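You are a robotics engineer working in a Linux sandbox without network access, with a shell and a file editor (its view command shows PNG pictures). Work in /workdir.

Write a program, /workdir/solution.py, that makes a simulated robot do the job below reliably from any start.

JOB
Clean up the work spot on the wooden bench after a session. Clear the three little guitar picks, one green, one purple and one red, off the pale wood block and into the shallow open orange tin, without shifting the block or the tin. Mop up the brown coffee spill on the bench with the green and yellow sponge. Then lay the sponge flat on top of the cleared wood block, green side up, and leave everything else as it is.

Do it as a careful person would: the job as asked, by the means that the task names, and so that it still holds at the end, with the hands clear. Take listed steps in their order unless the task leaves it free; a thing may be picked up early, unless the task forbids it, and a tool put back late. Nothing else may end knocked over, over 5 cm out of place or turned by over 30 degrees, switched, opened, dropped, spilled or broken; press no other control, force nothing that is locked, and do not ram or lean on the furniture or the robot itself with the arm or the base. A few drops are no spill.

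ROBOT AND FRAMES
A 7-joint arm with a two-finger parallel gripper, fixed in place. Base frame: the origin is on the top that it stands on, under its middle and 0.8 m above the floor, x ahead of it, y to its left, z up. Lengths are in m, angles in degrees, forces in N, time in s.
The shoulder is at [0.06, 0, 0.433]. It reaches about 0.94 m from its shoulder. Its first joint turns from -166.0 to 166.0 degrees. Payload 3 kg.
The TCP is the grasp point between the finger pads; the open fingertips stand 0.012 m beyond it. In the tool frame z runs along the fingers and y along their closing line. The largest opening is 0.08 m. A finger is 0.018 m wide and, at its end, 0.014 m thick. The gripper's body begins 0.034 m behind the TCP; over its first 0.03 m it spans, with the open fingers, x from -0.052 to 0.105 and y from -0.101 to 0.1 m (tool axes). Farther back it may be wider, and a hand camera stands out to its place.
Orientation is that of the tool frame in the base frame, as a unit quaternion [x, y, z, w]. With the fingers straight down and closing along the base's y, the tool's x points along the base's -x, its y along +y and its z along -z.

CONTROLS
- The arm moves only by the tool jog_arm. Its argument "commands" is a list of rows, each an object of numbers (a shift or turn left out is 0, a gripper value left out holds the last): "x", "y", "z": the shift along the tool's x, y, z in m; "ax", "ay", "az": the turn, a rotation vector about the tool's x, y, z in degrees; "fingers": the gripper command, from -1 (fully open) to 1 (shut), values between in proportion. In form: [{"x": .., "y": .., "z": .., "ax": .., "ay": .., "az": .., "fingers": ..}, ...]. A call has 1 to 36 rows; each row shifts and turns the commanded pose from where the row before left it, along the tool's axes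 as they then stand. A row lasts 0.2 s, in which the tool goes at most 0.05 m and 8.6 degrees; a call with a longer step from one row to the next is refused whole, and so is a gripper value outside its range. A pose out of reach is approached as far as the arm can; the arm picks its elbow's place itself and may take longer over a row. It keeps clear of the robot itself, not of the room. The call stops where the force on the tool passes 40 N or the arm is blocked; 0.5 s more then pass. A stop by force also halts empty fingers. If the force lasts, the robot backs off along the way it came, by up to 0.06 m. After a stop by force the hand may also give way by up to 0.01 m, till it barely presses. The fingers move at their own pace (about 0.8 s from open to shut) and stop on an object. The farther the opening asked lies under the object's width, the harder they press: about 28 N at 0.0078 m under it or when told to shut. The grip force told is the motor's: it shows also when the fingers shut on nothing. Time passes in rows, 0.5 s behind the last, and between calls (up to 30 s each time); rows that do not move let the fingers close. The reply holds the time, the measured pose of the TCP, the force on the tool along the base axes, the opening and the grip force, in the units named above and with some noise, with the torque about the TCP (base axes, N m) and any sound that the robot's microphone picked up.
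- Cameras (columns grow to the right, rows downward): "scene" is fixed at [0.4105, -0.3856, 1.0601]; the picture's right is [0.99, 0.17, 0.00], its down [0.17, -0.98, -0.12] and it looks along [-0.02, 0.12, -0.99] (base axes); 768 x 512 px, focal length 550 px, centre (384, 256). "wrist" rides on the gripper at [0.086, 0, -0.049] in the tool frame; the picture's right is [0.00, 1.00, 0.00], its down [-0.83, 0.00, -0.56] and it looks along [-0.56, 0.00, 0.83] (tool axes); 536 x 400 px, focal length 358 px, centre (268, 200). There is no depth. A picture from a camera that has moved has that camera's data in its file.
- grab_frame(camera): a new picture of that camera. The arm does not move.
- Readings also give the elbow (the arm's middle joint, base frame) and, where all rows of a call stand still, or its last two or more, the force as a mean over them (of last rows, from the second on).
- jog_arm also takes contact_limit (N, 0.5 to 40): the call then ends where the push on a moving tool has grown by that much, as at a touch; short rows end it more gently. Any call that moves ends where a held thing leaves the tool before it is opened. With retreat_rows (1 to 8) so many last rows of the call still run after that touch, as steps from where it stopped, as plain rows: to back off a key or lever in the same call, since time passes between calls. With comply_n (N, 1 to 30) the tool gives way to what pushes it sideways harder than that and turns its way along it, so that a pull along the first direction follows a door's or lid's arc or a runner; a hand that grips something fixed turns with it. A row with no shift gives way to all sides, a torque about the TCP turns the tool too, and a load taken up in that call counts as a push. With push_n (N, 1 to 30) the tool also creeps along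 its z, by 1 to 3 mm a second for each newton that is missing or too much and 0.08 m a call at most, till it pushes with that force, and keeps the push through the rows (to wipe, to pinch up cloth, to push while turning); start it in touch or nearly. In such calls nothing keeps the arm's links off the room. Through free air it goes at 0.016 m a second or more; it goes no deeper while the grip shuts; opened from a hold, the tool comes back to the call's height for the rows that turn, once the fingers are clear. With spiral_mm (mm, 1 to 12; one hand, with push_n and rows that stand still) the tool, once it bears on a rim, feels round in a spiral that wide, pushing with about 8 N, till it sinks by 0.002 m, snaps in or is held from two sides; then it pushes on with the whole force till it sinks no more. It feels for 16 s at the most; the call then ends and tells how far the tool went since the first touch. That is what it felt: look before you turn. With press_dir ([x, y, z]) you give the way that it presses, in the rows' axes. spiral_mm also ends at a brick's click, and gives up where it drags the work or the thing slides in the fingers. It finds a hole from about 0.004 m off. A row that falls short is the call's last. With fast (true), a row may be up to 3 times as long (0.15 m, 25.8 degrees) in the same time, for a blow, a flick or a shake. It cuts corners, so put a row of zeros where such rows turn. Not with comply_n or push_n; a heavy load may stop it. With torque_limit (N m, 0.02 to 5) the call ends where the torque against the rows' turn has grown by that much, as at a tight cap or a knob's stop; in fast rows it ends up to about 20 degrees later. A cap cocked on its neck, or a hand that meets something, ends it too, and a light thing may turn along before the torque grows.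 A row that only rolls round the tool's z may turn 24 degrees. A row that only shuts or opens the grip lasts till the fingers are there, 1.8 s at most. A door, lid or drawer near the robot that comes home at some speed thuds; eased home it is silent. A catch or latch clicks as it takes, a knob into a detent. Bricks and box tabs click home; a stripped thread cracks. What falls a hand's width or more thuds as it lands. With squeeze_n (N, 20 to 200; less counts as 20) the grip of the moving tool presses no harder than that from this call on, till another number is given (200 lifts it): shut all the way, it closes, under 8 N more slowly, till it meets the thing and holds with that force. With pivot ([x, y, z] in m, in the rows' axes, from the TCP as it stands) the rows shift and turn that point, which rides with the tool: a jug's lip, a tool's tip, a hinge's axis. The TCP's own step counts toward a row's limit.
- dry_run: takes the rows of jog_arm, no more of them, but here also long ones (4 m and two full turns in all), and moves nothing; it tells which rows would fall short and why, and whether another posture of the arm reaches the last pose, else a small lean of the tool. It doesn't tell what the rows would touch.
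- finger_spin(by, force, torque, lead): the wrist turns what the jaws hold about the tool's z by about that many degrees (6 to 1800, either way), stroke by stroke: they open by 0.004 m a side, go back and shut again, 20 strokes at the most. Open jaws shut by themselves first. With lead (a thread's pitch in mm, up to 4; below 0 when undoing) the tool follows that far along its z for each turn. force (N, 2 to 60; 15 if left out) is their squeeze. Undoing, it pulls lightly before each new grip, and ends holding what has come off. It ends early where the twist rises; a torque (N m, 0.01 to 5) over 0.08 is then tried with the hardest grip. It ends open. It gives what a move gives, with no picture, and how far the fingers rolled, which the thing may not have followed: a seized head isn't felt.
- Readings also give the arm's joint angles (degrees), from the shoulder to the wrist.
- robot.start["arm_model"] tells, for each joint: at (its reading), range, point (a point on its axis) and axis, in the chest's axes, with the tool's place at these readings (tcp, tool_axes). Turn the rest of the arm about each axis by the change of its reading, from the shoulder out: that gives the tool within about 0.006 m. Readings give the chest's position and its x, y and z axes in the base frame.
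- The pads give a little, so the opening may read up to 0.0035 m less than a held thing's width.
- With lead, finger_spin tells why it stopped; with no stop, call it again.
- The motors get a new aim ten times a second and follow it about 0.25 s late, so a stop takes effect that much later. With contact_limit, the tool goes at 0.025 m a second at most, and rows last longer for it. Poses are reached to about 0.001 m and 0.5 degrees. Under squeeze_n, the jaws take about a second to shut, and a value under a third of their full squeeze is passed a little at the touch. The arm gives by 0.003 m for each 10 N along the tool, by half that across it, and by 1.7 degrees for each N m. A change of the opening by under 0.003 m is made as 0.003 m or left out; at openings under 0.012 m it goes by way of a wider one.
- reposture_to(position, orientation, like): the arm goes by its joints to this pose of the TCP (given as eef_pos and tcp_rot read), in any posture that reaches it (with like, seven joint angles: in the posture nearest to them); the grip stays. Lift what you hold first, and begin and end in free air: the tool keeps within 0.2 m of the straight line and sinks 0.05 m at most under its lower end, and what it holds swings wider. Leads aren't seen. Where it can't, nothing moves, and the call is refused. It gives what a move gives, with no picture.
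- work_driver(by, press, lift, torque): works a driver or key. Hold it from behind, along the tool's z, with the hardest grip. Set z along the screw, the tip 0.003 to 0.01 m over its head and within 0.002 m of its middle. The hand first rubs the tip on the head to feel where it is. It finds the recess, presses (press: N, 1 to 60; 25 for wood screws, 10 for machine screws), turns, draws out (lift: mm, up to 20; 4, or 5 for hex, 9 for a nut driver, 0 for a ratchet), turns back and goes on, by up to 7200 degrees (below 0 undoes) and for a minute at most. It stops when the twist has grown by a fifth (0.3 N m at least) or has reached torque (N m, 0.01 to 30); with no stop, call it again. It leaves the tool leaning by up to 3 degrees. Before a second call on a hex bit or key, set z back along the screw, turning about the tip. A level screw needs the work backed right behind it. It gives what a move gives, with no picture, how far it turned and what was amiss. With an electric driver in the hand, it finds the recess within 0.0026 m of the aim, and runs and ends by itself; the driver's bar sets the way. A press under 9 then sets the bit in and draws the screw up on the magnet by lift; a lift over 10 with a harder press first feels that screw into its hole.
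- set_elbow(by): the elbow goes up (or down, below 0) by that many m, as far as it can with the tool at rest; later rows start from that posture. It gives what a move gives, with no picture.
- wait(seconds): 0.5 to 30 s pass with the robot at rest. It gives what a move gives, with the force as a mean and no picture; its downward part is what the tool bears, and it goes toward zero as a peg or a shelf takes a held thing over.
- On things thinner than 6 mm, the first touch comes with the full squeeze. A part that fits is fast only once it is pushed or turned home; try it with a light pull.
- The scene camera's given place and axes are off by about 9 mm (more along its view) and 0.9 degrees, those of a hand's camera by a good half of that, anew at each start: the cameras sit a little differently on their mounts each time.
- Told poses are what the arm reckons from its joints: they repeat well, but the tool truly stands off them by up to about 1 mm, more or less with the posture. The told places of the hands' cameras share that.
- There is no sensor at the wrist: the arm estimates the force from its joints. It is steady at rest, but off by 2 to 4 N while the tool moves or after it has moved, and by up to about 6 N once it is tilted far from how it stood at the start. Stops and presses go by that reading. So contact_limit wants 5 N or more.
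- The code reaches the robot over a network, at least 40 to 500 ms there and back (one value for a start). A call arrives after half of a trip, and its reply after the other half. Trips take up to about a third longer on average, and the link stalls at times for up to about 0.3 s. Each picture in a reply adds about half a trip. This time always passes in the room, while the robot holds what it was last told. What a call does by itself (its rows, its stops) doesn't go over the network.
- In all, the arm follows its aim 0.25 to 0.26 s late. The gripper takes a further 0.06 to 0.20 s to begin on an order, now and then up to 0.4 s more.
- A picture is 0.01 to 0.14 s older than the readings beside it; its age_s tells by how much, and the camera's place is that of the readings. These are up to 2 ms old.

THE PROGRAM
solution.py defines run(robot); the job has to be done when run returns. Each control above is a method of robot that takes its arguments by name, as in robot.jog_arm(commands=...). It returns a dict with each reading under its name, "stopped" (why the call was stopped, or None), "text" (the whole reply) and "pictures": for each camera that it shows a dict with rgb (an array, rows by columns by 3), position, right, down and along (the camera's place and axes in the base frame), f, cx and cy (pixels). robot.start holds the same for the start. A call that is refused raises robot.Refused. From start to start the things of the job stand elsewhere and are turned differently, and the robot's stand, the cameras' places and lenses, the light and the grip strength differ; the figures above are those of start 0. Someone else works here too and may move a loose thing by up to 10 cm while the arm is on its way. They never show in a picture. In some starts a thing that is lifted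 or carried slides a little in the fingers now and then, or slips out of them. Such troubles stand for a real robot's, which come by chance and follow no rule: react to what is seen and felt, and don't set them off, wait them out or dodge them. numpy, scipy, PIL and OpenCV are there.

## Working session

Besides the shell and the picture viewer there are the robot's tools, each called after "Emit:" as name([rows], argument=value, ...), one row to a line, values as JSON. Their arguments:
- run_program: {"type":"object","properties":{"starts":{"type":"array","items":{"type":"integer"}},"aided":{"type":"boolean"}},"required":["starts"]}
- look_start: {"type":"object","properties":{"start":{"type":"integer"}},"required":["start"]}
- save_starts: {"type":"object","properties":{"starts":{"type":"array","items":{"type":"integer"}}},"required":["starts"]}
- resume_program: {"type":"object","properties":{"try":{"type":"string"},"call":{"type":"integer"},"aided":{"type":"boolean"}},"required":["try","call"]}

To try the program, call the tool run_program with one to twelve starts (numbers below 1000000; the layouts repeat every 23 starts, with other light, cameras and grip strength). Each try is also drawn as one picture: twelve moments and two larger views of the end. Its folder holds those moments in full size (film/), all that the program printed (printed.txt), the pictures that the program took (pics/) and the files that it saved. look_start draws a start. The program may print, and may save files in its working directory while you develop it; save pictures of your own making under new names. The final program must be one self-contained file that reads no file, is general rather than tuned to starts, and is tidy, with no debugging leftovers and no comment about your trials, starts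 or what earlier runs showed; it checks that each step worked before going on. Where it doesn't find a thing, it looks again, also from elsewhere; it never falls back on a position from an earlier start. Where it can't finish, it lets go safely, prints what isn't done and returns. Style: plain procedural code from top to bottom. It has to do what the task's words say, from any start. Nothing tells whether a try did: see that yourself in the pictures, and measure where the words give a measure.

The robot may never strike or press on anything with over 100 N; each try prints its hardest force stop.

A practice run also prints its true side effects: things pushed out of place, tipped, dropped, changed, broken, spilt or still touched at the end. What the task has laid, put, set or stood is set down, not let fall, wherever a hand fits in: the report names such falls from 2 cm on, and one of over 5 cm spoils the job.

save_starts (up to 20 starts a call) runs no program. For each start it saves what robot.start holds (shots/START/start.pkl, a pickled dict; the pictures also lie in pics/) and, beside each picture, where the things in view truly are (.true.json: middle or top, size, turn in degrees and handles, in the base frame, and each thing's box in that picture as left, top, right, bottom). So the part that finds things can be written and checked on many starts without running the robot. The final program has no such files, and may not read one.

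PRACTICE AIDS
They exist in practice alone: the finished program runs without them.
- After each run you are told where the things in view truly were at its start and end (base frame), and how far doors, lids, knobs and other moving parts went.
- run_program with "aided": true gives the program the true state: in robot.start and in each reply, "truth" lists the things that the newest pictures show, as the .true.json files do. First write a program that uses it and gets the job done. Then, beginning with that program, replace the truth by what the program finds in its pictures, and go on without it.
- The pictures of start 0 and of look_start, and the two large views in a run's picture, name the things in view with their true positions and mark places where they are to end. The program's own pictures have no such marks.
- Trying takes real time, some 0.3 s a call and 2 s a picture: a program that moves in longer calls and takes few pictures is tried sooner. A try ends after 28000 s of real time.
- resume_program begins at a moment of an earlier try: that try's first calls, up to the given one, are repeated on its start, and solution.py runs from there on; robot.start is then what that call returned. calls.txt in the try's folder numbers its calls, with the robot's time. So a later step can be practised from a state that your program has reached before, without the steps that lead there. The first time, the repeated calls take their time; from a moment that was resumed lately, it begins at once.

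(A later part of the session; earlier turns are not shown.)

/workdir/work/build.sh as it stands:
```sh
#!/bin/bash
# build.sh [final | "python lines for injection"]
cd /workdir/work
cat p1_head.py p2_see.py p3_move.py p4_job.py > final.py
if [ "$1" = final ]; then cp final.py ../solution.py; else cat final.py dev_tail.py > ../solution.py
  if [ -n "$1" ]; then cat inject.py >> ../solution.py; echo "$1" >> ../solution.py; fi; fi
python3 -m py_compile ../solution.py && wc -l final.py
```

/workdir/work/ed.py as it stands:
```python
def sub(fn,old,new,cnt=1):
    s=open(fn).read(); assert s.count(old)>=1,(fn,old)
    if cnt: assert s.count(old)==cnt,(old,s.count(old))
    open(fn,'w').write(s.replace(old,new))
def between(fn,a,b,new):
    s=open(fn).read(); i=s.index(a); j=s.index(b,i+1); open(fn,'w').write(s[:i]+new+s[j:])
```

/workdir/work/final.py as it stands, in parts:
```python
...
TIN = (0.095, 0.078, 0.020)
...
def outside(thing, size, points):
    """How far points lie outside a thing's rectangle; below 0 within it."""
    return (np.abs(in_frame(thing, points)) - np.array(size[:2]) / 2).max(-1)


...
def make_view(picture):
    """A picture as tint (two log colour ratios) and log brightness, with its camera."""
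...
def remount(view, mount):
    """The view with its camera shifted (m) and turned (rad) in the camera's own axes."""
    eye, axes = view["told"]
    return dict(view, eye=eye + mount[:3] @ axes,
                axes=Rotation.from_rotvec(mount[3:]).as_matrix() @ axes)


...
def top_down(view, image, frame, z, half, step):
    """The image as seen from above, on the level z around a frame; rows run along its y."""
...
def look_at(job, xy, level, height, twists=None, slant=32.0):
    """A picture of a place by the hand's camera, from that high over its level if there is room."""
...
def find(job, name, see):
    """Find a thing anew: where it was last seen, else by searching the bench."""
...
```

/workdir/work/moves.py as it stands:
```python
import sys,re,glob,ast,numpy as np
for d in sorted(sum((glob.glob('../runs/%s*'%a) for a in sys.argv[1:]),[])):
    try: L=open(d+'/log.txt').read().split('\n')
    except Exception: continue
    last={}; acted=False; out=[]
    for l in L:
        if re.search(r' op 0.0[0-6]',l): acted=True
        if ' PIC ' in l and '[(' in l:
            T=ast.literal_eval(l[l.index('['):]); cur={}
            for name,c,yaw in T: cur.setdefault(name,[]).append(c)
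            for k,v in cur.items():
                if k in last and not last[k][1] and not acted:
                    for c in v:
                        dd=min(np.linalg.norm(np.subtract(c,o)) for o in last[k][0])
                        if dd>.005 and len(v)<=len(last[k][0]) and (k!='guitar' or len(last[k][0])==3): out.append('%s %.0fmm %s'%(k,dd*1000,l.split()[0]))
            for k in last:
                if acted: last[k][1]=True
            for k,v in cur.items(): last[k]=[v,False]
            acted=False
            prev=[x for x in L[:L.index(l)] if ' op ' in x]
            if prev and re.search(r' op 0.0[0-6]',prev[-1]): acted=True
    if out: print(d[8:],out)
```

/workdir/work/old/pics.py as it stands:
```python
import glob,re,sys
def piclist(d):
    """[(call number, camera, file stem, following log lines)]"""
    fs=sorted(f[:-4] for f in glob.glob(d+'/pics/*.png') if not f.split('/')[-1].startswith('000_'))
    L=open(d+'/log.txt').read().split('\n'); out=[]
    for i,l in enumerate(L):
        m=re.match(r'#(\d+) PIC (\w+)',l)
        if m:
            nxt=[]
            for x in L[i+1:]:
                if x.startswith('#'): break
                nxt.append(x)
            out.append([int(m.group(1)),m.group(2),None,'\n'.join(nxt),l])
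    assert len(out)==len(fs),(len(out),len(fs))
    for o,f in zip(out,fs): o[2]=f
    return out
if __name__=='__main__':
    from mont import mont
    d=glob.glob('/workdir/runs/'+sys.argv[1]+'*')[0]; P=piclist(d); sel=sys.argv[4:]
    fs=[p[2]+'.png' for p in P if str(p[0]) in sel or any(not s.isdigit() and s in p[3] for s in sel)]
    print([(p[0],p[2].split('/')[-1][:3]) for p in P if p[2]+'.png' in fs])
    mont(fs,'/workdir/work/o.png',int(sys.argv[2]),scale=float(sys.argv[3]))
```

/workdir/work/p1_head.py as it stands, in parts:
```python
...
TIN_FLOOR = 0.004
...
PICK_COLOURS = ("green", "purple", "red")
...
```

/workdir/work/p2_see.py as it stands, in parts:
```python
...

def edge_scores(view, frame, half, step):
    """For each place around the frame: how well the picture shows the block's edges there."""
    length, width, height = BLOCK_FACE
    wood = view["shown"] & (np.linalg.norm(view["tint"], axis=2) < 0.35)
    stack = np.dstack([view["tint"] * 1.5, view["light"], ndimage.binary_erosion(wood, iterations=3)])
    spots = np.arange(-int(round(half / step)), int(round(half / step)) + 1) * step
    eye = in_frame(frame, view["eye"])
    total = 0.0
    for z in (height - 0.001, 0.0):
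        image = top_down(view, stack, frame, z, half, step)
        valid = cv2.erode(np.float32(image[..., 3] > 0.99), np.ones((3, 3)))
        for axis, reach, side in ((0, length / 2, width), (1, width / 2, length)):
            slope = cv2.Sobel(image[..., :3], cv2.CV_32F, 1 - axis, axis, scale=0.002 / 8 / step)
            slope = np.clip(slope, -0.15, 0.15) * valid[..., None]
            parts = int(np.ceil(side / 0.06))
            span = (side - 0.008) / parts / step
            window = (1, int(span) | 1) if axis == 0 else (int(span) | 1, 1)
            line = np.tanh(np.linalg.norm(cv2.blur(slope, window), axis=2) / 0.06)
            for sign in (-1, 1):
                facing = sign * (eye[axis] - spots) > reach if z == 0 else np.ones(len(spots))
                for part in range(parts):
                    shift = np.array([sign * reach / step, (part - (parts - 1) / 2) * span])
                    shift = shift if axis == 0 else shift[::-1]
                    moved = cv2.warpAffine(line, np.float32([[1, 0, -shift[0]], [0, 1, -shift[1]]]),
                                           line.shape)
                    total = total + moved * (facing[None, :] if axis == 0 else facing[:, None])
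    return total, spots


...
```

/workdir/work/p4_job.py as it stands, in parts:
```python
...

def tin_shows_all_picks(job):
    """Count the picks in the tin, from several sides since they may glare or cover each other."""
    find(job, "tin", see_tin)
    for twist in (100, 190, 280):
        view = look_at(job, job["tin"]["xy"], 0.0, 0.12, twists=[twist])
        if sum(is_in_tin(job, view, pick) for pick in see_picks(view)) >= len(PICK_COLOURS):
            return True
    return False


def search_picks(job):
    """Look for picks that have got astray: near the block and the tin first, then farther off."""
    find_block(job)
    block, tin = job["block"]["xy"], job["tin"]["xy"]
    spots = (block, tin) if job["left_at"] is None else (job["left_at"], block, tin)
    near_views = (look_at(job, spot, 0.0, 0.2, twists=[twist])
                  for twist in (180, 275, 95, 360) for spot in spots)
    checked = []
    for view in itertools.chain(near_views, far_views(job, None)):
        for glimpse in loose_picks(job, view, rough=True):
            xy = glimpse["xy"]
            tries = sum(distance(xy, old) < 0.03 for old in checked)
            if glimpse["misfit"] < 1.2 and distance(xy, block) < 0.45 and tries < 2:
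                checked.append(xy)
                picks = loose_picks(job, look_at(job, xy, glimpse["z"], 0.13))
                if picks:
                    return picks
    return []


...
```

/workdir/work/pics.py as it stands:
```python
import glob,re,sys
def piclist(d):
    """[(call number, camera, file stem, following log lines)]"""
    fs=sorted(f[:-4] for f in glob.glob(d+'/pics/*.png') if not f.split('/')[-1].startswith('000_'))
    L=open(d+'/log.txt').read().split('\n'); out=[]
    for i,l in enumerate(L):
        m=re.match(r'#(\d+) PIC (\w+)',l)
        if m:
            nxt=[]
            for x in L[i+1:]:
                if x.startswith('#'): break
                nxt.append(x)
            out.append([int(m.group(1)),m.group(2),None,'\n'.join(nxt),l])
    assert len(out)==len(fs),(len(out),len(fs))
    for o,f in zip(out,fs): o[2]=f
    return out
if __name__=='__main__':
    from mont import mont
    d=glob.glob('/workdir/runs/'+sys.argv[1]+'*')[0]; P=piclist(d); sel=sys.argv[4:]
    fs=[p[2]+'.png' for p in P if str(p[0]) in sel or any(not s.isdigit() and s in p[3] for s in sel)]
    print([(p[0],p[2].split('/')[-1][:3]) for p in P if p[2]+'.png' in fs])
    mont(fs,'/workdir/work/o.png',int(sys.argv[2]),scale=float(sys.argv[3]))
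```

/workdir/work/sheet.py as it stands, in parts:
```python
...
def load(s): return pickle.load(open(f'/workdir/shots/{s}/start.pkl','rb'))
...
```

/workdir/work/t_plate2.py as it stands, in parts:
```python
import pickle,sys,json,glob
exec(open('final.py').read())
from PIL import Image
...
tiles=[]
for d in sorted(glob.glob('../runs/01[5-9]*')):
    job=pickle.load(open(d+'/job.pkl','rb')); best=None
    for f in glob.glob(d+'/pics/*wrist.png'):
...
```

View /workdir/work/o.png

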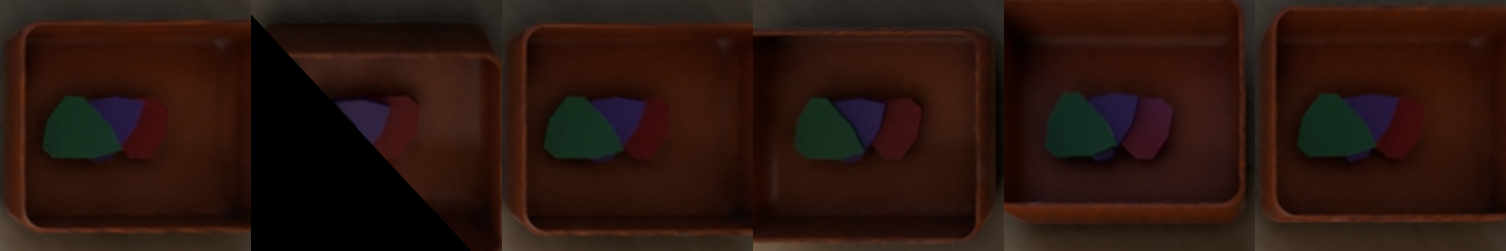

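```bash
cd /workdir/work; cat > tindata.py <<'E'
from pics import *
import pickle,json,cv2,numpy as np,glob,ast
exec(open('final.py').read())
from PIL import Image
def loadview(stem,mount):
    j=json.load(open(stem+'.json')); j['rgb']=np.array(Image.open(stem+'.png').convert('RGB')); return remount(make_view(j),mount),j['rgb']
def f(d):
    job=pickle.load(open(d+'/job.pkl','rb')); out=[]
    for p in piclist(d):
        m=re.search(r'see_tin  -> \{xy:(\[.*?\]),yaw:([-\d.]+),z:0,cut:False',p[3])
        if not m or p[1]!='wrist': continue
        tin={'xy':np.array(eval(m.group(1))),'yaw':float(m.group(2))}; T=ast.literal_eval(p[4][p[4].index('['):])
        n=sum(a=='guitar' and c[2]<.012 and outside(tin,TIN,c)<0 for a,c,y in T)
        v,rgb=loadview(p[2],job['mount'])
        if v['eye'][2]<.15: continue
        out.append((d[8:],p[0],n,top_down(v,v['tint'],tin,.005,.045,.001),np.uint8(top_down(v,rgb,tin,.005,.045,.001))))
    return out
from multiprocessing import Pool
D=sum(Pool(4).map(f,sorted(glob.glob('../runs/01[5-9]*'))),[]); pickle.dump(D,open('tin.pkl','wb')); print(len(D))
E
OMP_NUM_THREADS=1 python3 tindata.py; python3 - <<'E'
import pickle,numpy as np,cv2
D=pickle.load(open('/workdir/work/tin.pkl','rb'))
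ims=[]
for rel in (0,1):
  row=[]
  for k in (0,3):
    H=np.zeros((300,300,3)); N=np.zeros((300,300))
    for d,c,n,t,rgb in D:
        if n!=k: continue
        t=t[15:-15,7:-7].reshape(-1,2); c=rgb[15:-15,7:-7].reshape(-1,3); t=t-rel*np.median(t,0)
        i=np.clip(np.int32((t+1.7)*100),0,299); np.add.at(N,(i[:,1],i[:,0]),1); np.add.at(H,(i[:,1],i[:,0]),c/ (c.max(1,keepdims=True)+1.)*255)
    im=np.uint8(H/np.maximum(N,1)[...,None]*np.clip(np.log1p(N)/4,0,1)[...,None])[...,::-1].copy()
    for g in range(20,300,50): im[g,::3]=im[::3,g]=(255 if g==170 else 90)
    row.append(im[::-1])
  ims.append(np.hstack(row))
cv2.imwrite('/workdir/work/o.png',np.hstack(ims))
E
```

```text
200
```

View /workdir/work/o.png

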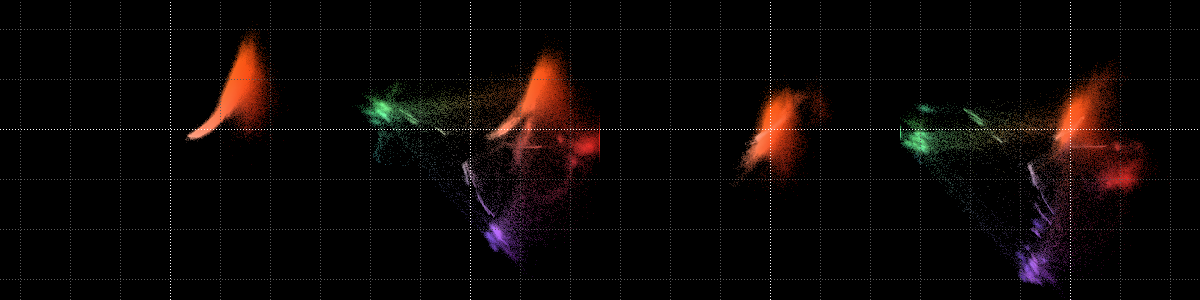

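```bash
cd /workdir/work; python3 - <<'E'
from ed import *
sub('p2_see.py','''def edge_scores(''','''def colours_in_tin(view, tin):
    """The picks' colours that show on the tin's floor, where picks may cover each other."""
    half, step = TIN[0] / 2, 0.001
    tint = top_down(view, view["tint"], tin, TIN_FLOOR, half, step)
    inner = top_down(view, view["shown"], tin, TIN_FLOOR, half, step) > 0.99
    along, across = np.meshgrid(*[np.abs(np.linspace(-half, half, len(tint)))] * 2)
    inner &= (along < TIN[0] / 2 - 0.006) & (across < TIN[1] / 2 - 0.006)
    if not inner.any():
        return set()
    red, yellow = tint.transpose(2, 0, 1)
    redder, yellower = (tint - np.median(tint[inner], 0)).transpose(2, 0, 1)
    masks = {"green": red < -0.15,
             "purple": (yellow < -0.3) & (yellower < -0.25) & (redder < -0.15) & (red > -0.15),
             "red": (yellow < -0.05) & (redder > 0.12) & (redder - yellower > 0.35)}
    return {colour for colour, mask in masks.items()
            if ndimage.binary_opening(mask & inner, np.ones((4, 4))).sum() > 40}


def edge_scores(''')
between('p4_job.py','def tin_shows_all_picks','def search_picks','''def tin_shows_all_picks(job):
    """Look for the picks' colours in the tin, from several sides since they may glare."""
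    tin = find(job, "tin", see_tin)
    views = (look_at(job, tin["xy"], 0.0, 0.12, twists=[twist]) for twist in (100, 190, 280))
    return any(colours_in_tin(view, tin) == set(PICK_COLOURS)
               for view in itertools.chain([tin["view"]], views))


''')
s=open('tindata.py').read()
s=s.replace("out.append((d[8:],p[0],n,top_down(v,v['tint'],tin,.005,.045,.001),np.uint8(top_down(v,rgb,tin,.005,.045,.001))))","out.append((d[8:],p[0],n,colours_in_tin(v,tin),np.uint8(top_down(v,rgb,tin,.005,.05,.0008))))")
s=s.replace("pickle.dump(D,open('tin.pkl','wb')); print(len(D))","""import collections; print(collections.Counter((x[2],len(x[3])) for x in D)); B=[x for x in D if x[2]!=len(x[3])]; print([x[:4] for x in B][:20])
if B: cv2.imwrite('o.png',np.hstack([x[4][...,::-1] for x in B[:11]]))""")
open('tindata.py','w').write(s)
E
./build.sh; OMP_NUM_THREADS=1 python3 tindata.py
```

```text
1544 final.py
Counter({(0, 0): 65, (np.int64(2), 2): 47, (np.int64(1), 1): 46, (np.int64(3), 3): 24, (np.int64(2), 1): 8, (np.int64(1), 0): 6, (np.int64(3), 2): 2, (np.int64(3), 1): 1, (np.int64(2), 3): 1})
[('015_start18', 86, np.int64(1), set()), ('015_start18', 100, np.int64(2), {'green'}), ('015_start18', 127, np.int64(2), {'green'}), ('015_start18', 142, np.int64(3), {'green', 'purple'}), ('015_start5', 93, np.int64(1), set()), ('016_start18', 86, np.int64(1), set()), ('016_start18', 101, np.int64(2), {'green'}), ('016_start18', 129, np.int64(2), {'green'}), ('016_start18', 144, np.int64(3), {'green', 'purple'}), ('017_start49', 102, np.int64(2), {'green'}), ('017_start49', 142, np.int64(3), {'purple'}), ('017_start52', 73, np.int64(1), set()), ('017_start52', 88, np.int64(1), set()), ('017_start52', 100, np.int64(2), {'green'}), ('018_start59', 96, np.int64(2), {'purple'}), ('018_start60',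 101, np.int64(2), {'red', 'green', 'purple'}), ('019_start36', 95, np.int64(1), set()), ('019_start36', 134, np.int64(2), {'purple'})]
```

```bash
cd /workdir/work; python3 - <<'E'
from ed import *
sub('p2_see.py','''"green": red < -0.15,''','''"green": (red < -0.2) & (yellow > -0.2),''')
sub('tindata.py','B[:11]','B[-11:]')
E
./build.sh; OMP_NUM_THREADS=1 python3 tindata.py | cut -c1-200
```

```text
1544 final.py
Counter({(0, 0): 65, (np.int64(2), 2): 47, (np.int64(1), 1): 46, (np.int64(3), 3): 24, (np.int64(2), 1): 8, (np.int64(1), 0): 6, (np.int64(3), 2): 2, (np.int64(2), 0): 1, (np.int64(3), 1): 1})
[('015_start18', 86, np.int64(1), set()), ('015_start18', 100, np.int64(2), {'green'}), ('015_start18', 127, np.int64(2), {'green'}), ('015_start18', 142, np.int64(3), {'purple', 'green'}), ('015_star
```

View /workdir/work/o.png

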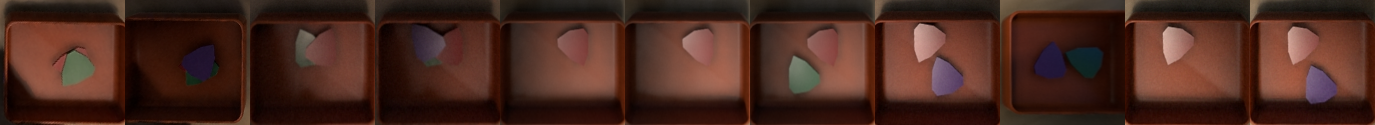

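Emit:
run_program(starts=[26,36,60,100,101,102,103,104,105,106], aided=true)

```text
start 26: the program ran to its end; ended at 292 s after 196 calls; force stops 0; side effects: none; picture: runs/021_start26/film.png
truly, at the start (base frame, m): guitar pick middle [0.266, 0.447, 0.046], turned 45.0 degrees; orange pick tin middle [0.18, 0.27, 0.01], turned -123.0 degrees; guitar pick middle [0.301, 0.482, 0.046], turned 45.0 degrees; guitar pick middle [0.314, 0.513, 0.046], turned -170.0 degrees; sponge middle [0.489, 0.517, 0.016]; wood block middle [0.3, 0.484, 0.023], turned 45.0 degrees; mug middle [-0.113, 0.523, 0.048], turned 85.0 degrees; backup drive copy key middle [0.13, 0.599, 0.053], slid to -0.0 (shut 0.0, open 0.002); rechargeable cell middle [0.111, 0.338, 0.006], turned 45.0 degrees; rechargeable cell middle [0.085, 0.312, 0.006], turned 45.0 degrees; backup drive middle [0.113, 0.665, 0.025], turned 45.0 degrees; rechargeable cell middle [0.06, 0.287, 0.006], turned 45.0 degrees; cell charger middle [-0.24, 0.339, 0.015], turned 45.0 degrees; rechargeable cell middle [0.034, 0.261, 0.006], turned 45.0 degrees; cell tester test key middle [-0.037, 0.223, 0.031], slid to -0.0 (shut 0.0, open 0.002); backup drive erase key middle [0.179, 0.648, 0.053], slid to -0.0 (shut 0.0, open 0.002)
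truly, at the end (base frame, m): sponge middle [0.302, 0.483, 0.061]; wood block middle [0.3, 0.484, 0.023], turned 45.0 degrees; backup drive copy key middle [0.13, 0.599, 0.053], slid to -0.0 (shut 0.0, open 0.002); backup drive erase key middle [0.179, 0.648, 0.053], slid to -0.0 (shut 0.0, open 0.002); egg shaker middle [0.42, 0.632, 0.02], turned 75.0 degrees; backup drive middle [0.113, 0.665, 0.025], turned 45.0 degrees; metronome release switch middle [0.428, 0.752, 0.036], turned to -7.0 degrees (shut -7.0, open 7.0); metronome pendulum middle [0.406, 0.774, 0.047], turned to -0.0 degrees (shut -32.0, open 32.0); metronome middle [0.383, 0.796, 0.11], turned 45.0 degrees; mug middle [-0.113, 0.523, 0.048], turned 85.0 degrees
truly, parts that move: backup drive copy key slides from 0 (shut) to 2 (open) mm: -0 at the start, -0 to -0 on the way, -0 at the end; cell tester test key slides from 0 (shut) to 2 (open) mm: -0 at the start, -0 to -0 on the way, -0 at the end; backup drive erase key slides from 0 (shut) to 2 (open) mm: -0 at the start, -0 to -0 on the way, -0 at the end; metronome release switch turns from -7 (shut) to 7 (open) degrees: -7 at the start, -7 to -7 on the way, -7 at the end; cell charger refresh key slides from 0 (shut) to 2 (open) mm: -0 at the start, -0 to -0 on the way, -0 at the end; metronome pendulum turns from -32 (shut) to 32 (open) degrees: -0 at the start, -0 to -0 on the way, -0 at the end
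All done.
t 292.1 cpu 27

start 36: the program ran to its end; ended at 300 s after 207 calls; force stops 0; side effects: none; picture: runs/021_start36/film.png
truly, at the start (base frame, m): guitar pick middle [0.39, 0.128, 0.046], turned 0.0 degrees; orange pick tin middle [0.286, 0.252, 0.01], turned -179.0 degrees; guitar pick middle [0.44, 0.128, 0.046], turned 0.0 degrees; guitar pick middle [0.49, 0.115, 0.046], turned -91.0 degrees; sponge middle [0.546, -0.077, 0.016]; wood block middle [0.44, 0.13, 0.023], turned 0.0 degrees; egg shaker middle [0.63, 0.15, 0.02], turned 30.0 degrees; metronome release switch middle [0.72, 0.229, 0.036], turned to -7.0 degrees (shut -7.0, open 7.0); backup drive erase key middle [0.485, 0.332, 0.053], slid to -0.0 (shut 0.0, open 0.002); backup drive copy key middle [0.415, 0.332, 0.053], slid to -0.0 (shut 0.0, open 0.002); rechargeable cell middle [0.203, 0.16, 0.006], turned 0.0 degrees; metronome pendulum middle [0.72, 0.26, 0.047], turned to -0.0 degrees (shut -32.0, open 32.0)
truly, at the end (base frame, m): guitar pick middle [0.28, 0.274, 0.006], turned -20.0 degrees; orange pick tin middle [0.286, 0.252, 0.01], turned -179.0 degrees; guitar pick middle [0.274, 0.257, 0.005], turned 68.0 degrees; guitar pick middle [0.3, 0.242, 0.005], turned -68.0 degrees; sponge middle [0.438, 0.128, 0.061]; wood block middle [0.441, 0.13, 0.023], turned 0.0 degrees; backup drive copy key middle [0.415, 0.332, 0.053], slid to -0.0 (shut 0.0, open 0.002); backup drive erase key middle [0.485, 0.332, 0.053], slid to -0.0 (shut 0.0, open 0.002); egg shaker middle [0.63, 0.15, 0.02], turned 30.0 degrees; rechargeable cell middle [0.203, 0.16, 0.006], turned 0.0 degrees; rechargeable cell middle [0.167, 0.16, 0.006], turned 0.0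 degrees; backup drive middle [0.45, 0.39, 0.025], turned 0.0 degrees; rechargeable cell middle [0.131, 0.16, 0.006], turned 0.0 degrees; metronome release switch middle [0.72, 0.229, 0.036], turned to -7.0 degrees (shut -7.0, open 7.0); metronome pendulum middle [0.72, 0.26, 0.047], turned to -0.0 degrees (shut -32.0, open 32.0); metronome middle [0.72, 0.293, 0.11], turned 0.0 degrees
truly, parts that move: metronome release switch turns from -7 (shut) to 7 (open) degrees: -7 at the start, -7 to -7 on the way, -7 at the end; backup drive erase key slides from 0 (shut) to 2 (open) mm: -0 at the start, -0 to -0 on the way, -0 at the end; backup drive copy key slides from 0 (shut) to 2 (open) mm: -0 at the start, -0 to -0 on the way, -0 at the end; metronome pendulum turns from -32 (shut) to 32 (open) degrees: -0 at the start, -0 to -0 on the way, -0 at the end; cell charger refresh key slides from 0 (shut) to 2 (open) mm: -0 at the start, -0 to -0 on the way, -0 at the end
All done.
t 299.7 cpu 28

start 60: the program ran to its end; ended at 291 s after 190 calls; force stops 0; side effects: none; picture: runs/021_start60/film.png
truly, at the start (base frame, m): guitar pick middle [0.533, 0.145, 0.046], turned 171.0 degrees; orange pick tin middle [0.433, -0.013, 0.01], turned 35.0 degrees; guitar pick middle [0.502, 0.128, 0.046], turned 0.0 degrees; guitar pick middle [0.568, 0.123, 0.046], turned 64.0 degrees; sponge middle [0.803, 0.022, 0.016]; wood block middle [0.502, 0.13, 0.023], turned 0.0 degrees; backup drive erase key middle [0.485, 0.332, 0.053], slid to -0.0 (shut 0.0, open 0.002); egg shaker middle [0.692, 0.15, 0.02], turned 30.0 degrees; metronome tempo weight middle [0.782, 0.255, 0.14], slid to 0.04 (shut 0.0, open 0.075); metronome release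 switch middle [0.782, 0.229, 0.036], turned to -7.0 degrees (shut -7.0, open 7.0); metronome pendulum middle [0.782, 0.26, 0.047], turned to -0.0 degrees (shut -32.0, open 32.0); backup drive middle [0.45, 0.39, 0.025], turned 0.0 degrees; metronome middle [0.782, 0.293, 0.11], turned 0.0 degrees; rechargeable cell middle [0.265, 0.161, 0.006], turned 0.0 degrees; rechargeable cell middle [0.229, 0.161, 0.006], turned 0.0 degrees; rechargeable cell middle [0.193, 0.161, 0.006], turned 0.0 degrees
truly, at the end (base frame, m): guitar pick middle [0.426, -0.023, 0.005], turned 147.0 degrees; orange pick tin middle [0.433, -0.013, 0.01], turned 35.0 degrees; guitar pick middle [0.446, -0.015, 0.005], turned -32.0 degrees; guitar pick middle [0.424, 0.004, 0.005], turned 57.0 degrees; sponge middle [0.504, 0.13, 0.061]; wood block middle [0.503, 0.13, 0.023], turned 0.0 degrees; backup drive erase key middle [0.485, 0.332, 0.053], slid to -0.0 (shut 0.0, open 0.002); egg shaker middle [0.692, 0.15, 0.02], turned 30.0 degrees; rechargeable cell middle [0.265, 0.161, 0.006], turned 0.0 degrees; backup drive middle [0.45, 0.39, 0.025], turned 0.0 degrees; rechargeable cell middle [0.229, 0.161, 0.006], turned 0.0 degrees; metronome tempo weight middle [0.782, 0.255, 0.14], slid to 0.04 (shut 0.0, open 0.075); rechargeable cell middle [0.193, 0.161, 0.006], turned 0.0 degrees; metronome release switch middle [0.782, 0.229, 0.036], turned to -7.0 degrees (shut -7.0, open 7.0); metronome pendulum middle [0.782, 0.26, 0.047], turned to -0.0 degrees (shut -32.0, open 32.0); metronome middle [0.782, 0.293, 0.11], turned 0.0 degrees
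truly, parts that move: backup drive erase key slides from 0 (shut) to 2 (open) mm: -0 at the start, -0 to -0 on the way, -0 at the end; metronome tempo weight slides from 0 (shut) to 75 (open) mm: 40 at the start, 40 to 40 on the way, 40 at the end; metronome release switch turns from -7 (shut) to 7 (open) degrees: -7 at the start, -7 to -7 on the way, -7 at the end; metronome pendulum turns from -32 (shut) to 32 (open) degrees: -0 at the start, -0 to -0 on the way, -0 at the end; metronome winding key turns from 0 (shut) to 360 (open) degrees: 0 at the start, 0 to 0 on the way, 0 at the end; backup drive copy key slides from 0 (shut) to 2 (open) mm: -0 at the start, -0 to -0 on the way, -0 at the end
All done.
t 290.6 cpu 25

start 100: the program ran to its end; ended at 244 s after 179 calls; force stops 0; side effects: none; picture: runs/021_start100/film.png
truly, at the start (base frame, m): guitar pick middle [0.526, 0.078, 0.046], turned 0.0 degrees; orange pick tin middle [0.544, 0.181, 0.01], turned 0.0 degrees; guitar pick middle [0.576, 0.078, 0.046], turned 0.0 degrees; guitar pick middle [0.636, 0.093, 0.046], turned 145.0 degrees; sponge middle [0.54, -0.085, 0.016]; wood block middle [0.576, 0.08, 0.023], turned 0.0 degrees
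truly, at the end (base frame, m): guitar pick middle [0.542, 0.191, 0.006], turned -20.0 degrees; orange pick tin middle [0.544, 0.181, 0.01], turned 0.0 degrees; guitar pick middle [0.554, 0.17, 0.005], turned 38.0 degrees; guitar pick middle [0.548, 0.158, 0.006], turned 155.0 degrees; sponge middle [0.575, 0.078, 0.061]; wood block middle [0.575, 0.08, 0.023], turned 0.0 degrees; backup drive erase key middle [0.535, 0.282, 0.053], slid to -0.0 (shut 0.0, open 0.002); backup drive copy key middle [0.465, 0.282, 0.053], slid to -0.0 (shut 0.0, open 0.002); egg shaker middle [0.766, 0.1, 0.02], turned 30.0 degrees; rechargeable cell middle [0.339, 0.111, 0.006], turned 0.0 degrees; rechargeable cell middle [0.303, 0.111, 0.006], turned 0.0 degrees; backup drive middle [0.5, 0.34, 0.025], turned 0.0 degrees; metronome tempo weight middle [0.856, 0.205, 0.14], slid to 0.04 (shut 0.0, open 0.075); rechargeable cell middle [0.267, 0.111, 0.006], turned 0.0 degrees; metronome release switch middle [0.856, 0.179, 0.036], turned to -7.0 degrees (shut -7.0, open 7.0); metronome pendulum middle [0.856, 0.21, 0.047], turned to -0.0 degrees (shut -32.0, open 32.0)
truly, parts that move: backup drive erase key slides from 0 (shut) to 2 (open) mm: -0 at the start, -0 to -0 on the way, -0 at the end; metronome tempo weight slides from 0 (shut) to 75 (open) mm: 40 at the start, 40 to 40 on the way, 40 at the end; backup drive copy key slides from 0 (shut) to 2 (open) mm: -0 at the start, -0 to -0 on the way, -0 at the end; metronome release switch turns from -7 (shut) to 7 (open) degrees: -7 at the start, -7 to -7 on the way, -7 at the end; metronome pendulum turns from -32 (shut) to 32 (open) degrees: -0 at the start, -0 to -0 on the way, -0 at the end; cell tester test key slides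 from 0 (shut) to 2 (open) mm: -0 at the start, -0 to -0 on the way, -0 at the end
All done.
t 243.6 cpu 29

start 101: the program ran to its end; ended at 275 s after 189 calls; force stops 0; side effects: none; picture: runs/021_start101/film.png
truly, at the start (base frame, m): guitar pick middle [0.534, 0.092, 0.046], turned 9.0 degrees; orange pick tin middle [0.346, 0.241, 0.01], turned -50.0 degrees; guitar pick middle [0.558, 0.078, 0.046], turned 0.0 degrees; guitar pick middle [0.494, 0.069, 0.046], turned 44.0 degrees; sponge middle [0.688, -0.139, 0.016]; wood block middle [0.558, 0.08, 0.023], turned 0.0 degrees; rechargeable cell middle [0.321, 0.111, 0.006], turned 0.0 degrees; rechargeable cell middle [0.285, 0.111, 0.006], turned 0.0 degrees; rechargeable cell middle [0.249, 0.111, 0.006], turned 0.0 degrees; rechargeable cell middle [0.213, 0.111, 0.006], turned 0.0 degrees
truly, at the end (base frame, m): orange pick tin middle [0.346, 0.241, 0.01], turned -51.0 degrees; sponge middle [0.559, 0.079, 0.061]; wood block middle [0.557, 0.08, 0.023], turned 0.0 degrees; backup drive erase key middle [0.535, 0.282, 0.053], slid to -0.0 (shut 0.0, open 0.002); backup drive copy key middle [0.465, 0.282, 0.053], slid to -0.0 (shut 0.0, open 0.002); egg shaker middle [0.748, 0.1, 0.02], turned 30.0 degrees; backup drive middle [0.5, 0.34, 0.025], turned 0.0 degrees; metronome tempo weight middle [0.838, 0.205, 0.14], slid to 0.04 (shut 0.0, open 0.075); metronome release switch middle [0.838, 0.179, 0.036], turned to -7.0 degrees (shut -7.0, open 7.0); metronome pendulum middle [0.838, 0.21, 0.047], turned to -0.0 degrees (shut -32.0, open 32.0); metronome middle [0.838, 0.243, 0.11], turned 0.0 degrees; cell tester test key middle [0.136, 0.134, 0.031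], slid to -0.0 (shut 0.0, open 0.002)
truly, parts that move: backup drive copy key slides from 0 (shut) to 2 (open) mm: -0 at the start, -0 to -0 on the way, -0 at the end; backup drive erase key slides from 0 (shut) to 2 (open) mm: -0 at the start, -0 to -0 on the way, -0 at the end; cell tester test key slides from 0 (shut) to 2 (open) mm: -0 at the start, -0 to -0 on the way, -0 at the end; metronome tempo weight slides from 0 (shut) to 75 (open) mm: 40 at the start, 40 to 40 on the way, 40 at the end; metronome release switch turns from -7 (shut) to 7 (open) degrees: -7 at the start, -7 to -7 on the way, -7 at the end; metronome pendulum turns from -32 (shut) to 32 (open) degrees: -0 at the start, -0 to -0 on the way, -0 at the end
All done.
t 274.9 cpu 27

start 102: the program ran to its end; ended at 306 s after 205 calls; force stops 0; side effects: none; picture: runs/021_start102/film.png
truly, at the start (base frame, m): guitar pick middle [0.375, 0.12, 0.046], turned -135.0 degrees; orange pick tin middle [0.402, 0.304, 0.01], turned -51.0 degrees; guitar pick middle [0.34, 0.085, 0.046], turned -135.0 degrees; guitar pick middle [0.314, 0.079, 0.046], turned 167.0 degrees; sponge middle [0.222, 0.197, 0.016]; wood block middle [0.341, 0.083, 0.023], turned -135.0 degrees
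truly, at the end (base frame, m): guitar pick middle [0.402, 0.309, 0.005], turned -119.0 degrees; orange pick tin middle [0.402, 0.304, 0.01], turned -51.0 degrees; guitar pick middle [0.394, 0.301, 0.006], turned 117.0 degrees; guitar pick middle [0.408, 0.303, 0.008], turned -129.0 degrees; sponge middle [0.342, 0.085, 0.061]; wood block middle [0.341, 0.084, 0.023], turned -135.0 degrees; backup drive middle [0.453, -0.099, 0.025], turned -135.0 degrees; rechargeable cell middle [0.53, 0.229, 0.006], turned -135.0 degrees; rechargeable cell middle [0.555, 0.255, 0.006], turned -135.0 degrees; mug middle [0.679, 0.042, 0.048], turned -95.0 degrees; rechargeable cell middle [0.581, 0.28, 0.006], turned -135.0 degrees; rechargeable cell middle [0.606, 0.306, 0.006], turned -135.0 degrees; backup drive cord middle [0.552, -0.258, 0.034]; cell charger refresh key middle [0.747, 0.229, 0.033], slid to -0.0 (shut 0.0, open 0.002); cell tester test key middle [0.677, 0.344, 0.031], slid to -0.0 (shut 0.0, open 0.002)
truly, parts that move: backup drive copy key slides from 0 (shut) to 2 (open) mm: -0 at the start, -0 to -0 on the way, -0 at the end; backup drive erase key slides from 0 (shut) to 2 (open) mm: -0 at the start, -0 to -0 on the way, -0 at the end; metronome release switch turns from -7 (shut) to 7 (open) degrees: -7 at the start, -7 to -7 on the way, -7 at the end; cell charger refresh key slides from 0 (shut) to 2 (open) mm: -0 at the start, -0 to -0 on the way, -0 at the end; cell tester test key slides from 0 (shut) to 2 (open) mm: -0 at the start, -0 to -0 on the way, -0 at the end
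All done.
t 306.3 cpu 29

start 103: the program ran to its end; ended at 287 s after 191 calls; force stops 0; side effects: none; picture: runs/021_start103/film.png
truly, at the start (base frame, m): guitar pick middle [0.136, 0.351, 0.046], turned -9.0 degrees; orange pick tin middle [0.245, 0.286, 0.01], turned 175.0 degrees; guitar pick middle [0.184, 0.382, 0.046], turned 45.0 degrees; guitar pick middle [0.223, 0.396, 0.046], turned 131.0 degrees; sponge middle [0.442, 0.49, 0.016]; wood block middle [0.183, 0.383, 0.023], turned 45.0 degrees; egg shaker middle [0.303, 0.532, 0.02], turned 75.0 degrees; backup drive copy key middle [0.094, 0.493, 0.053], slid to -0.0 (shut 0.0, open 0.002); backup drive middle [0.078, 0.559, 0.025], turned 45.0 degrees; metronome middle [0.266, 0.696, 0.11], turned 45.0 degrees; rechargeable cell middle [-0.007, 0.237, 0.006], turned 45.0 degrees
truly, at the end (base frame, m): guitar pick middle [0.241, 0.262, 0.005], turned -27.0 degrees; orange pick tin middle [0.245, 0.286, 0.01], turned 175.0 degrees; guitar pick middle [0.235, 0.291, 0.005], turned 62.0 degrees; guitar pick middle [0.258, 0.295, 0.005], turned -118.0 degrees; sponge middle [0.184, 0.385, 0.061]; wood block middle [0.183, 0.383, 0.023], turned 45.0 degrees; backup drive copy key middle [0.094, 0.493, 0.053], slid to -0.0 (shut 0.0, open 0.002); backup drive erase key middle [0.144, 0.542, 0.053], slid to -0.0 (shut 0.0, open 0.002); backup drive middle [0.078, 0.559, 0.025], turned 45.0 degrees; egg shaker middle [0.303, 0.532, 0.02], turned 75.0 degrees; rechargeable cell middle [-0.007, 0.237, 0.006], turned 45.0 degrees; metronome tempo weight middle [0.293, 0.669, 0.14], slid to 0.04 (shut 0.0, open 0.075); mug middle [-0.148, 0.417, 0.048], turned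 85.0 degrees; metronome release switch middle [0.31, 0.651, 0.036], turned to -7.0 degrees (shut -7.0, open 7.0); metronome pendulum middle [0.289, 0.673, 0.047], turned to -0.0 degrees (shut -32.0, open 32.0); metronome middle [0.266, 0.696, 0.11], turned 45.0 degrees
truly, parts that move: backup drive copy key slides from 0 (shut) to 2 (open) mm: -0 at the start, -0 to -0 on the way, -0 at the end; cell charger refresh key slides from 0 (shut) to 2 (open) mm: -0 at the start, -0 to -0 on the way, -0 at the end; backup drive erase key slides from 0 (shut) to 2 (open) mm: -0 at the start, -0 to -0 on the way, -0 at the end; metronome release switch turns from -7 (shut) to 7 (open) degrees: -7 at the start, -7 to -7 on the way, -7 at the end; metronome tempo weight slides from 0 (shut) to 75 (open) mm: 40 at the start, 40 to 40 on the way, 40 at the end; metronome pendulum turns from -32 (shut) to 32 (open) degrees: -0 at the start, -0 to -0 on the way, -0 at the end; metronome winding key turns from 0 (shut) to 360 (open) degrees: 0 at the start, 0 to 0 on the way, 0 at the end
All done.
t 286.9 cpu 27

start 104: the program ran to its end; ended at 258 s after 182 calls; force stops 0; side effects: none; picture: runs/021_start104/film.png
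truly, at the start (base frame, m): guitar pick middle [0.217, -0.374, 0.046], turned 43.0 degrees; orange pick tin middle [0.399, -0.45, 0.01], turned 128.0 degrees; guitar pick middle [0.177, -0.358, 0.046], turned 135.0 degrees; guitar pick middle [0.135, -0.334, 0.046], turned -52.0 degrees; sponge middle [0.244, -0.127, 0.016]; wood block middle [0.175, -0.359, 0.023], turned 135.0 degrees; rechargeable cell middle [0.321, -0.548, 0.006], turned 135.0 degrees; rechargeable cell middle [0.347, -0.574, 0.006], turned 135.0 degrees; rechargeable cell middle [0.372, -0.599, 0.006], turned 135.0 degrees; rechargeable cell middle [0.398, -0.625, 0.006], turned 135.0 degrees; cell tester test key middle [0.435, -0.695, 0.032], slid to -0.0 (shut 0.0, open 0.002); cell tester middle [0.437, -0.72, 0.015], turned 135.0 degrees
truly, at the end (base frame, m): guitar pick middle [0.406, -0.465, 0.005], turned 76.0 degrees; orange pick tin middle [0.399, -0.45, 0.01], turned 128.0 degrees; guitar pick middle [0.386, -0.441, 0.005], turned 60.0 degrees; guitar pick middle [0.417, -0.438, 0.005], turned -30.0 degrees; sponge middle [0.176, -0.363, 0.061]; wood block middle [0.176, -0.36, 0.023], turned 135.0 degrees; egg shaker middle [0.027, -0.239, 0.02], turned 165.0 degrees; backup drive erase key middle [-0.083, -0.387, 0.053], slid to -0.0 (shut 0.0, open 0.002); metronome tempo weight middle [-0.111, -0.249, 0.14], slid to 0.04 (shut 0.0, open 0.075); metronome release switch middle [-0.093, -0.231, 0.036], turned to -7.0 degrees (shut -7.0, open 7.0); rechargeable cell middle [0.321, -0.548, 0.006], turned 135.0 degrees; metronome pendulum middle [-0.115, -0.253, 0.047], turned to -0.0 degrees (shut -32.0, open 32.0); backup drive middle [-0.099, -0.453, 0.025], turned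 135.0 degrees; metronome middle [-0.138, -0.276, 0.11], turned 135.0 degrees; rechargeable cell middle [0.347, -0.574, 0.006], turned 135.0 degrees; rechargeable cell middle [0.372, -0.599, 0.006], turned 135.0 degrees
truly, parts that move: cell tester test key slides from 0 (shut) to 2 (open) mm: -0 at the start, -0 to -0 on the way, -0 at the end; metronome tempo weight slides from 0 (shut) to 75 (open) mm: 40 at the start, 40 to 40 on the way, 40 at the end; backup drive erase key slides from 0 (shut) to 2 (open) mm: -0 at the start, -0 to -0 on the way, -0 at the end; metronome release switch turns from -7 (shut) to 7 (open) degrees: -7 at the start, -7 to -7 on the way, -7 at the end; metronome pendulum turns from -32 (shut) to 32 (open) degrees: -0 at the start, -0 to -0 on the way, -0 at the end; metronome winding key turns from 0 (shut) to 360 (open) degrees: 0 at the start, 0 to 0 on the way, 0 at the end; backup drive copy key slides from 0 (shut) to 2 (open) mm: -0 at the start, -0 to -0 on the way, -0 at the end
All done.
t 257.8 cpu 29

start 105: the program ran to its end; ended at 278 s after 216 calls; force stops 0; side effects: none; picture: runs/021_start105/film.png
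truly, at the start (base frame, m): guitar pick middle [0.39, 0.128, 0.046], turned 0.0 degrees; orange pick tin middle [0.286, 0.252, 0.01], turned -179.0 degrees; guitar pick middle [0.44, 0.128, 0.046], turned 0.0 degrees; guitar pick middle [0.49, 0.115, 0.046], turned -91.0 degrees; sponge middle [0.546, -0.077, 0.016]; wood block middle [0.44, 0.13, 0.023], turned 0.0 degrees; egg shaker middle [0.63, 0.15, 0.02], turned 30.0 degrees; metronome tempo weight middle [0.72, 0.255, 0.14], slid to 0.04 (shut 0.0, open 0.075); backup drive erase key middle [0.485, 0.332, 0.053], slid to -0.0 (shut 0.0, open 0.002); backup drive copy key middle [0.415, 0.332, 0.053], slid to -0.0 (shut 0.0, open 0.002); metronome release switch middle [0.72, 0.229, 0.036], turned to -7.0 degrees (shut -7.0, open 7.0); metronome pendulum middle [0.72, 0.26, 0.047], turned to -0.0 degrees (shut -32.0, open 32.0); rechargeable cell middle [0.203, 0.16, 0.006], turned 0.0 degrees; metronome middle [0.72, 0.293, 0.11], turned 0.0 degrees
truly, at the end (base frame, m): orange pick tin middle [0.286, 0.252, 0.01], turned -179.0 degrees; guitar pick middle [0.276, 0.257, 0.005], turned 69.0 degrees; guitar pick middle [0.296, 0.242, 0.005], turned -66.0 degrees; sponge middle [0.439, 0.129, 0.061]; wood block middle [0.441, 0.13, 0.023], turned 0.0 degrees; backup drive copy key middle [0.415, 0.332, 0.053], slid to -0.0 (shut 0.0, open 0.002); backup drive erase key middle [0.485, 0.332, 0.053], slid to -0.0 (shut 0.0, open 0.002); egg shaker middle [0.63, 0.15, 0.02], turned 30.0 degrees; backup drive middle [0.45, 0.39, 0.025], turned 0.0 degrees; metronome release switch middle [0.72, 0.229, 0.036], turned to -7.0 degrees (shut -7.0, open 7.0); metronome pendulum middle [0.72, 0.26, 0.047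], turned to -0.0 degrees (shut -32.0, open 32.0); metronome middle [0.72, 0.293, 0.11], turned 0.0 degrees; mug middle [0.19, 0.45, 0.048], turned 40.0 degrees
truly, parts that move: metronome tempo weight slides from 0 (shut) to 75 (open) mm: 40 at the start, 40 to 40 on the way, 40 at the end; backup drive erase key slides from 0 (shut) to 2 (open) mm: -0 at the start, -0 to -0 on the way, -0 at the end; backup drive copy key slides from 0 (shut) to 2 (open) mm: -0 at the start, -0 to -0 on the way, -0 at the end; metronome release switch turns from -7 (shut) to 7 (open) degrees: -7 at the start, -7 to -7 on the way, -7 at the end; metronome pendulum turns from -32 (shut) to 32 (open) degrees: -0 at the start, -0 to -0 on the way, -0 at the end; cell charger refresh key slides from 0 (shut) to 2 (open) mm: -0 at the start, -0 to -0 on the way, -0 at the end
All done.
t 278.2 cpu 27

start 106: the program ran to its end; ended at 290 s after 202 calls; force stops 0; side effects: none; picture: runs/021_start106/film.png
truly, at the start (base frame, m): guitar pick middle [0.533, 0.145, 0.046], turned 171.0 degrees; orange pick tin middle [0.433, -0.013, 0.01], turned 35.0 degrees; guitar pick middle [0.502, 0.128, 0.046], turned 0.0 degrees; guitar pick middle [0.568, 0.123, 0.046], turned 64.0 degrees; sponge middle [0.803, 0.022, 0.016]; wood block middle [0.502, 0.13, 0.023], turned 0.0 degrees; egg shaker middle [0.692, 0.15, 0.02], turned 30.0 degrees
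truly, at the end (base frame, m): guitar pick middle [0.423, -0.025, 0.005], turned 145.0 degrees; orange pick tin middle [0.433, -0.013, 0.01], turned 35.0 degrees; guitar pick middle [0.45, -0.004, 0.005], turned -71.0 degrees; guitar pick middle [0.424, 0.003, 0.005], turned 57.0 degrees; sponge middle [0.502, 0.128, 0.061]; wood block middle [0.503, 0.13, 0.023], turned 0.0 degrees; backup drive erase key middle [0.485, 0.332, 0.053], slid to -0.0 (shut 0.0, open 0.002); backup drive copy key middle [0.415, 0.332, 0.053], slid to -0.0 (shut 0.0, open 0.002); egg shaker middle [0.692, 0.15, 0.02], turned 30.0 degrees; backup drive middle [0.45, 0.39, 0.025], turned 0.0 degrees; rechargeable cell middle [0.229, 0.161, 0.006], turned 0.0 degrees; metronome tempo weight middle [0.782, 0.255, 0.14], slid to 0.04 (shut 0.0, open 0.075); rechargeable cell middle [0.193, 0.161, 0.006], turned 0.0 degrees; metronome release switch middle [0.782, 0.229, 0.036], turned to -7.0 degrees (shut -7.0, open 7.0); metronome pendulum middle [0.782, 0.26, 0.047], turned to -0.0 degrees (shut -32.0, open 32.0); metronome middle [0.782, 0.293, 0.11], turned 0.0 degrees
truly, parts that move: metronome tempo weight slides from 0 (shut) to 75 (open) mm: 40 at the start, 40 to 40 on the way, 40 at the end; metronome release switch turns from -7 (shut) to 7 (open) degrees: -7 at the start, -7 to -7 on the way, -7 at the end; backup drive erase key slides from 0 (shut) to 2 (open) mm: -0 at the start, -0 to -0 on the way, -0 at the end; metronome pendulum turns from -32 (shut) to 32 (open) degrees: -0 at the start, -0 to -0 on the way, -0 at the end; backup drive copy key slides from 0 (shut) to 2 (open) mm: -0 at the start, -0 to -0 on the way, -0 at the end; metronome winding key turns from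 0 (shut) to 360 (open) degrees: 0 at the start, 0 to 0 on the way, 0 at the end
All done.
t 290.1 cpu 25
```

```bash
cd /workdir/work; python3 summ.py 021; python3 moves.py 021
```

```text
021_start100 (7.8) h P h P h P notin@112 G W B (10.5) D | in tin:3 bl1 tin0 sp2 z0.061 wz0.022
021_start101 (9.2) h P h P h P notin@116 G W B (10.1) D | in tin:3 bl1 tin0 sp2 z0.061 wz0.015
021_start102 (9.6) h P h P notin@91 h P SHIFT G shift@154 G W B (9.2) D | in tin:3 bl1 tin0 sp1 z0.061 wz0.019
021_start103 (10.3) h P h P notin@87 h P G W B (10.0) D | in tin:3 bl0 tin0 sp2 z0.061 wz0.021
021_start104 (9.9) h P h P h P G W B (7.0) D | in tin:3 bl1 tin0 sp3 z0.061 wz0.020
021_start105 (10.3) h P h P h P notin@124 nospi@138 G shift@169 W B (10.4) D | in tin:3 bl1 tin0 sp2 z0.061 wz0.018
021_start106 (8.7) h P h P notin@86 h P slip@119 COUNT G W B (10.1) D | in tin:3 bl1 tin0 sp2 z0.061 wz0.019
021_start26 (10.4) h P h P h P G shift@158 W B (10.0) D | in tin:3 bl0 tin0 sp2 z0.061 wz0.018
021_start36 (10.4) h P h P notin@88 h P G W B (10.4) D | in tin:3 bl1 tin0 sp4 z0.061 wz0.019
021_start60 (9.8) h P h P h P G W B (10.4) D | in tin:3 bl1 tin0 sp1 z0.061 wz0.017
021_start36 ['guitar 51mm #73']
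```

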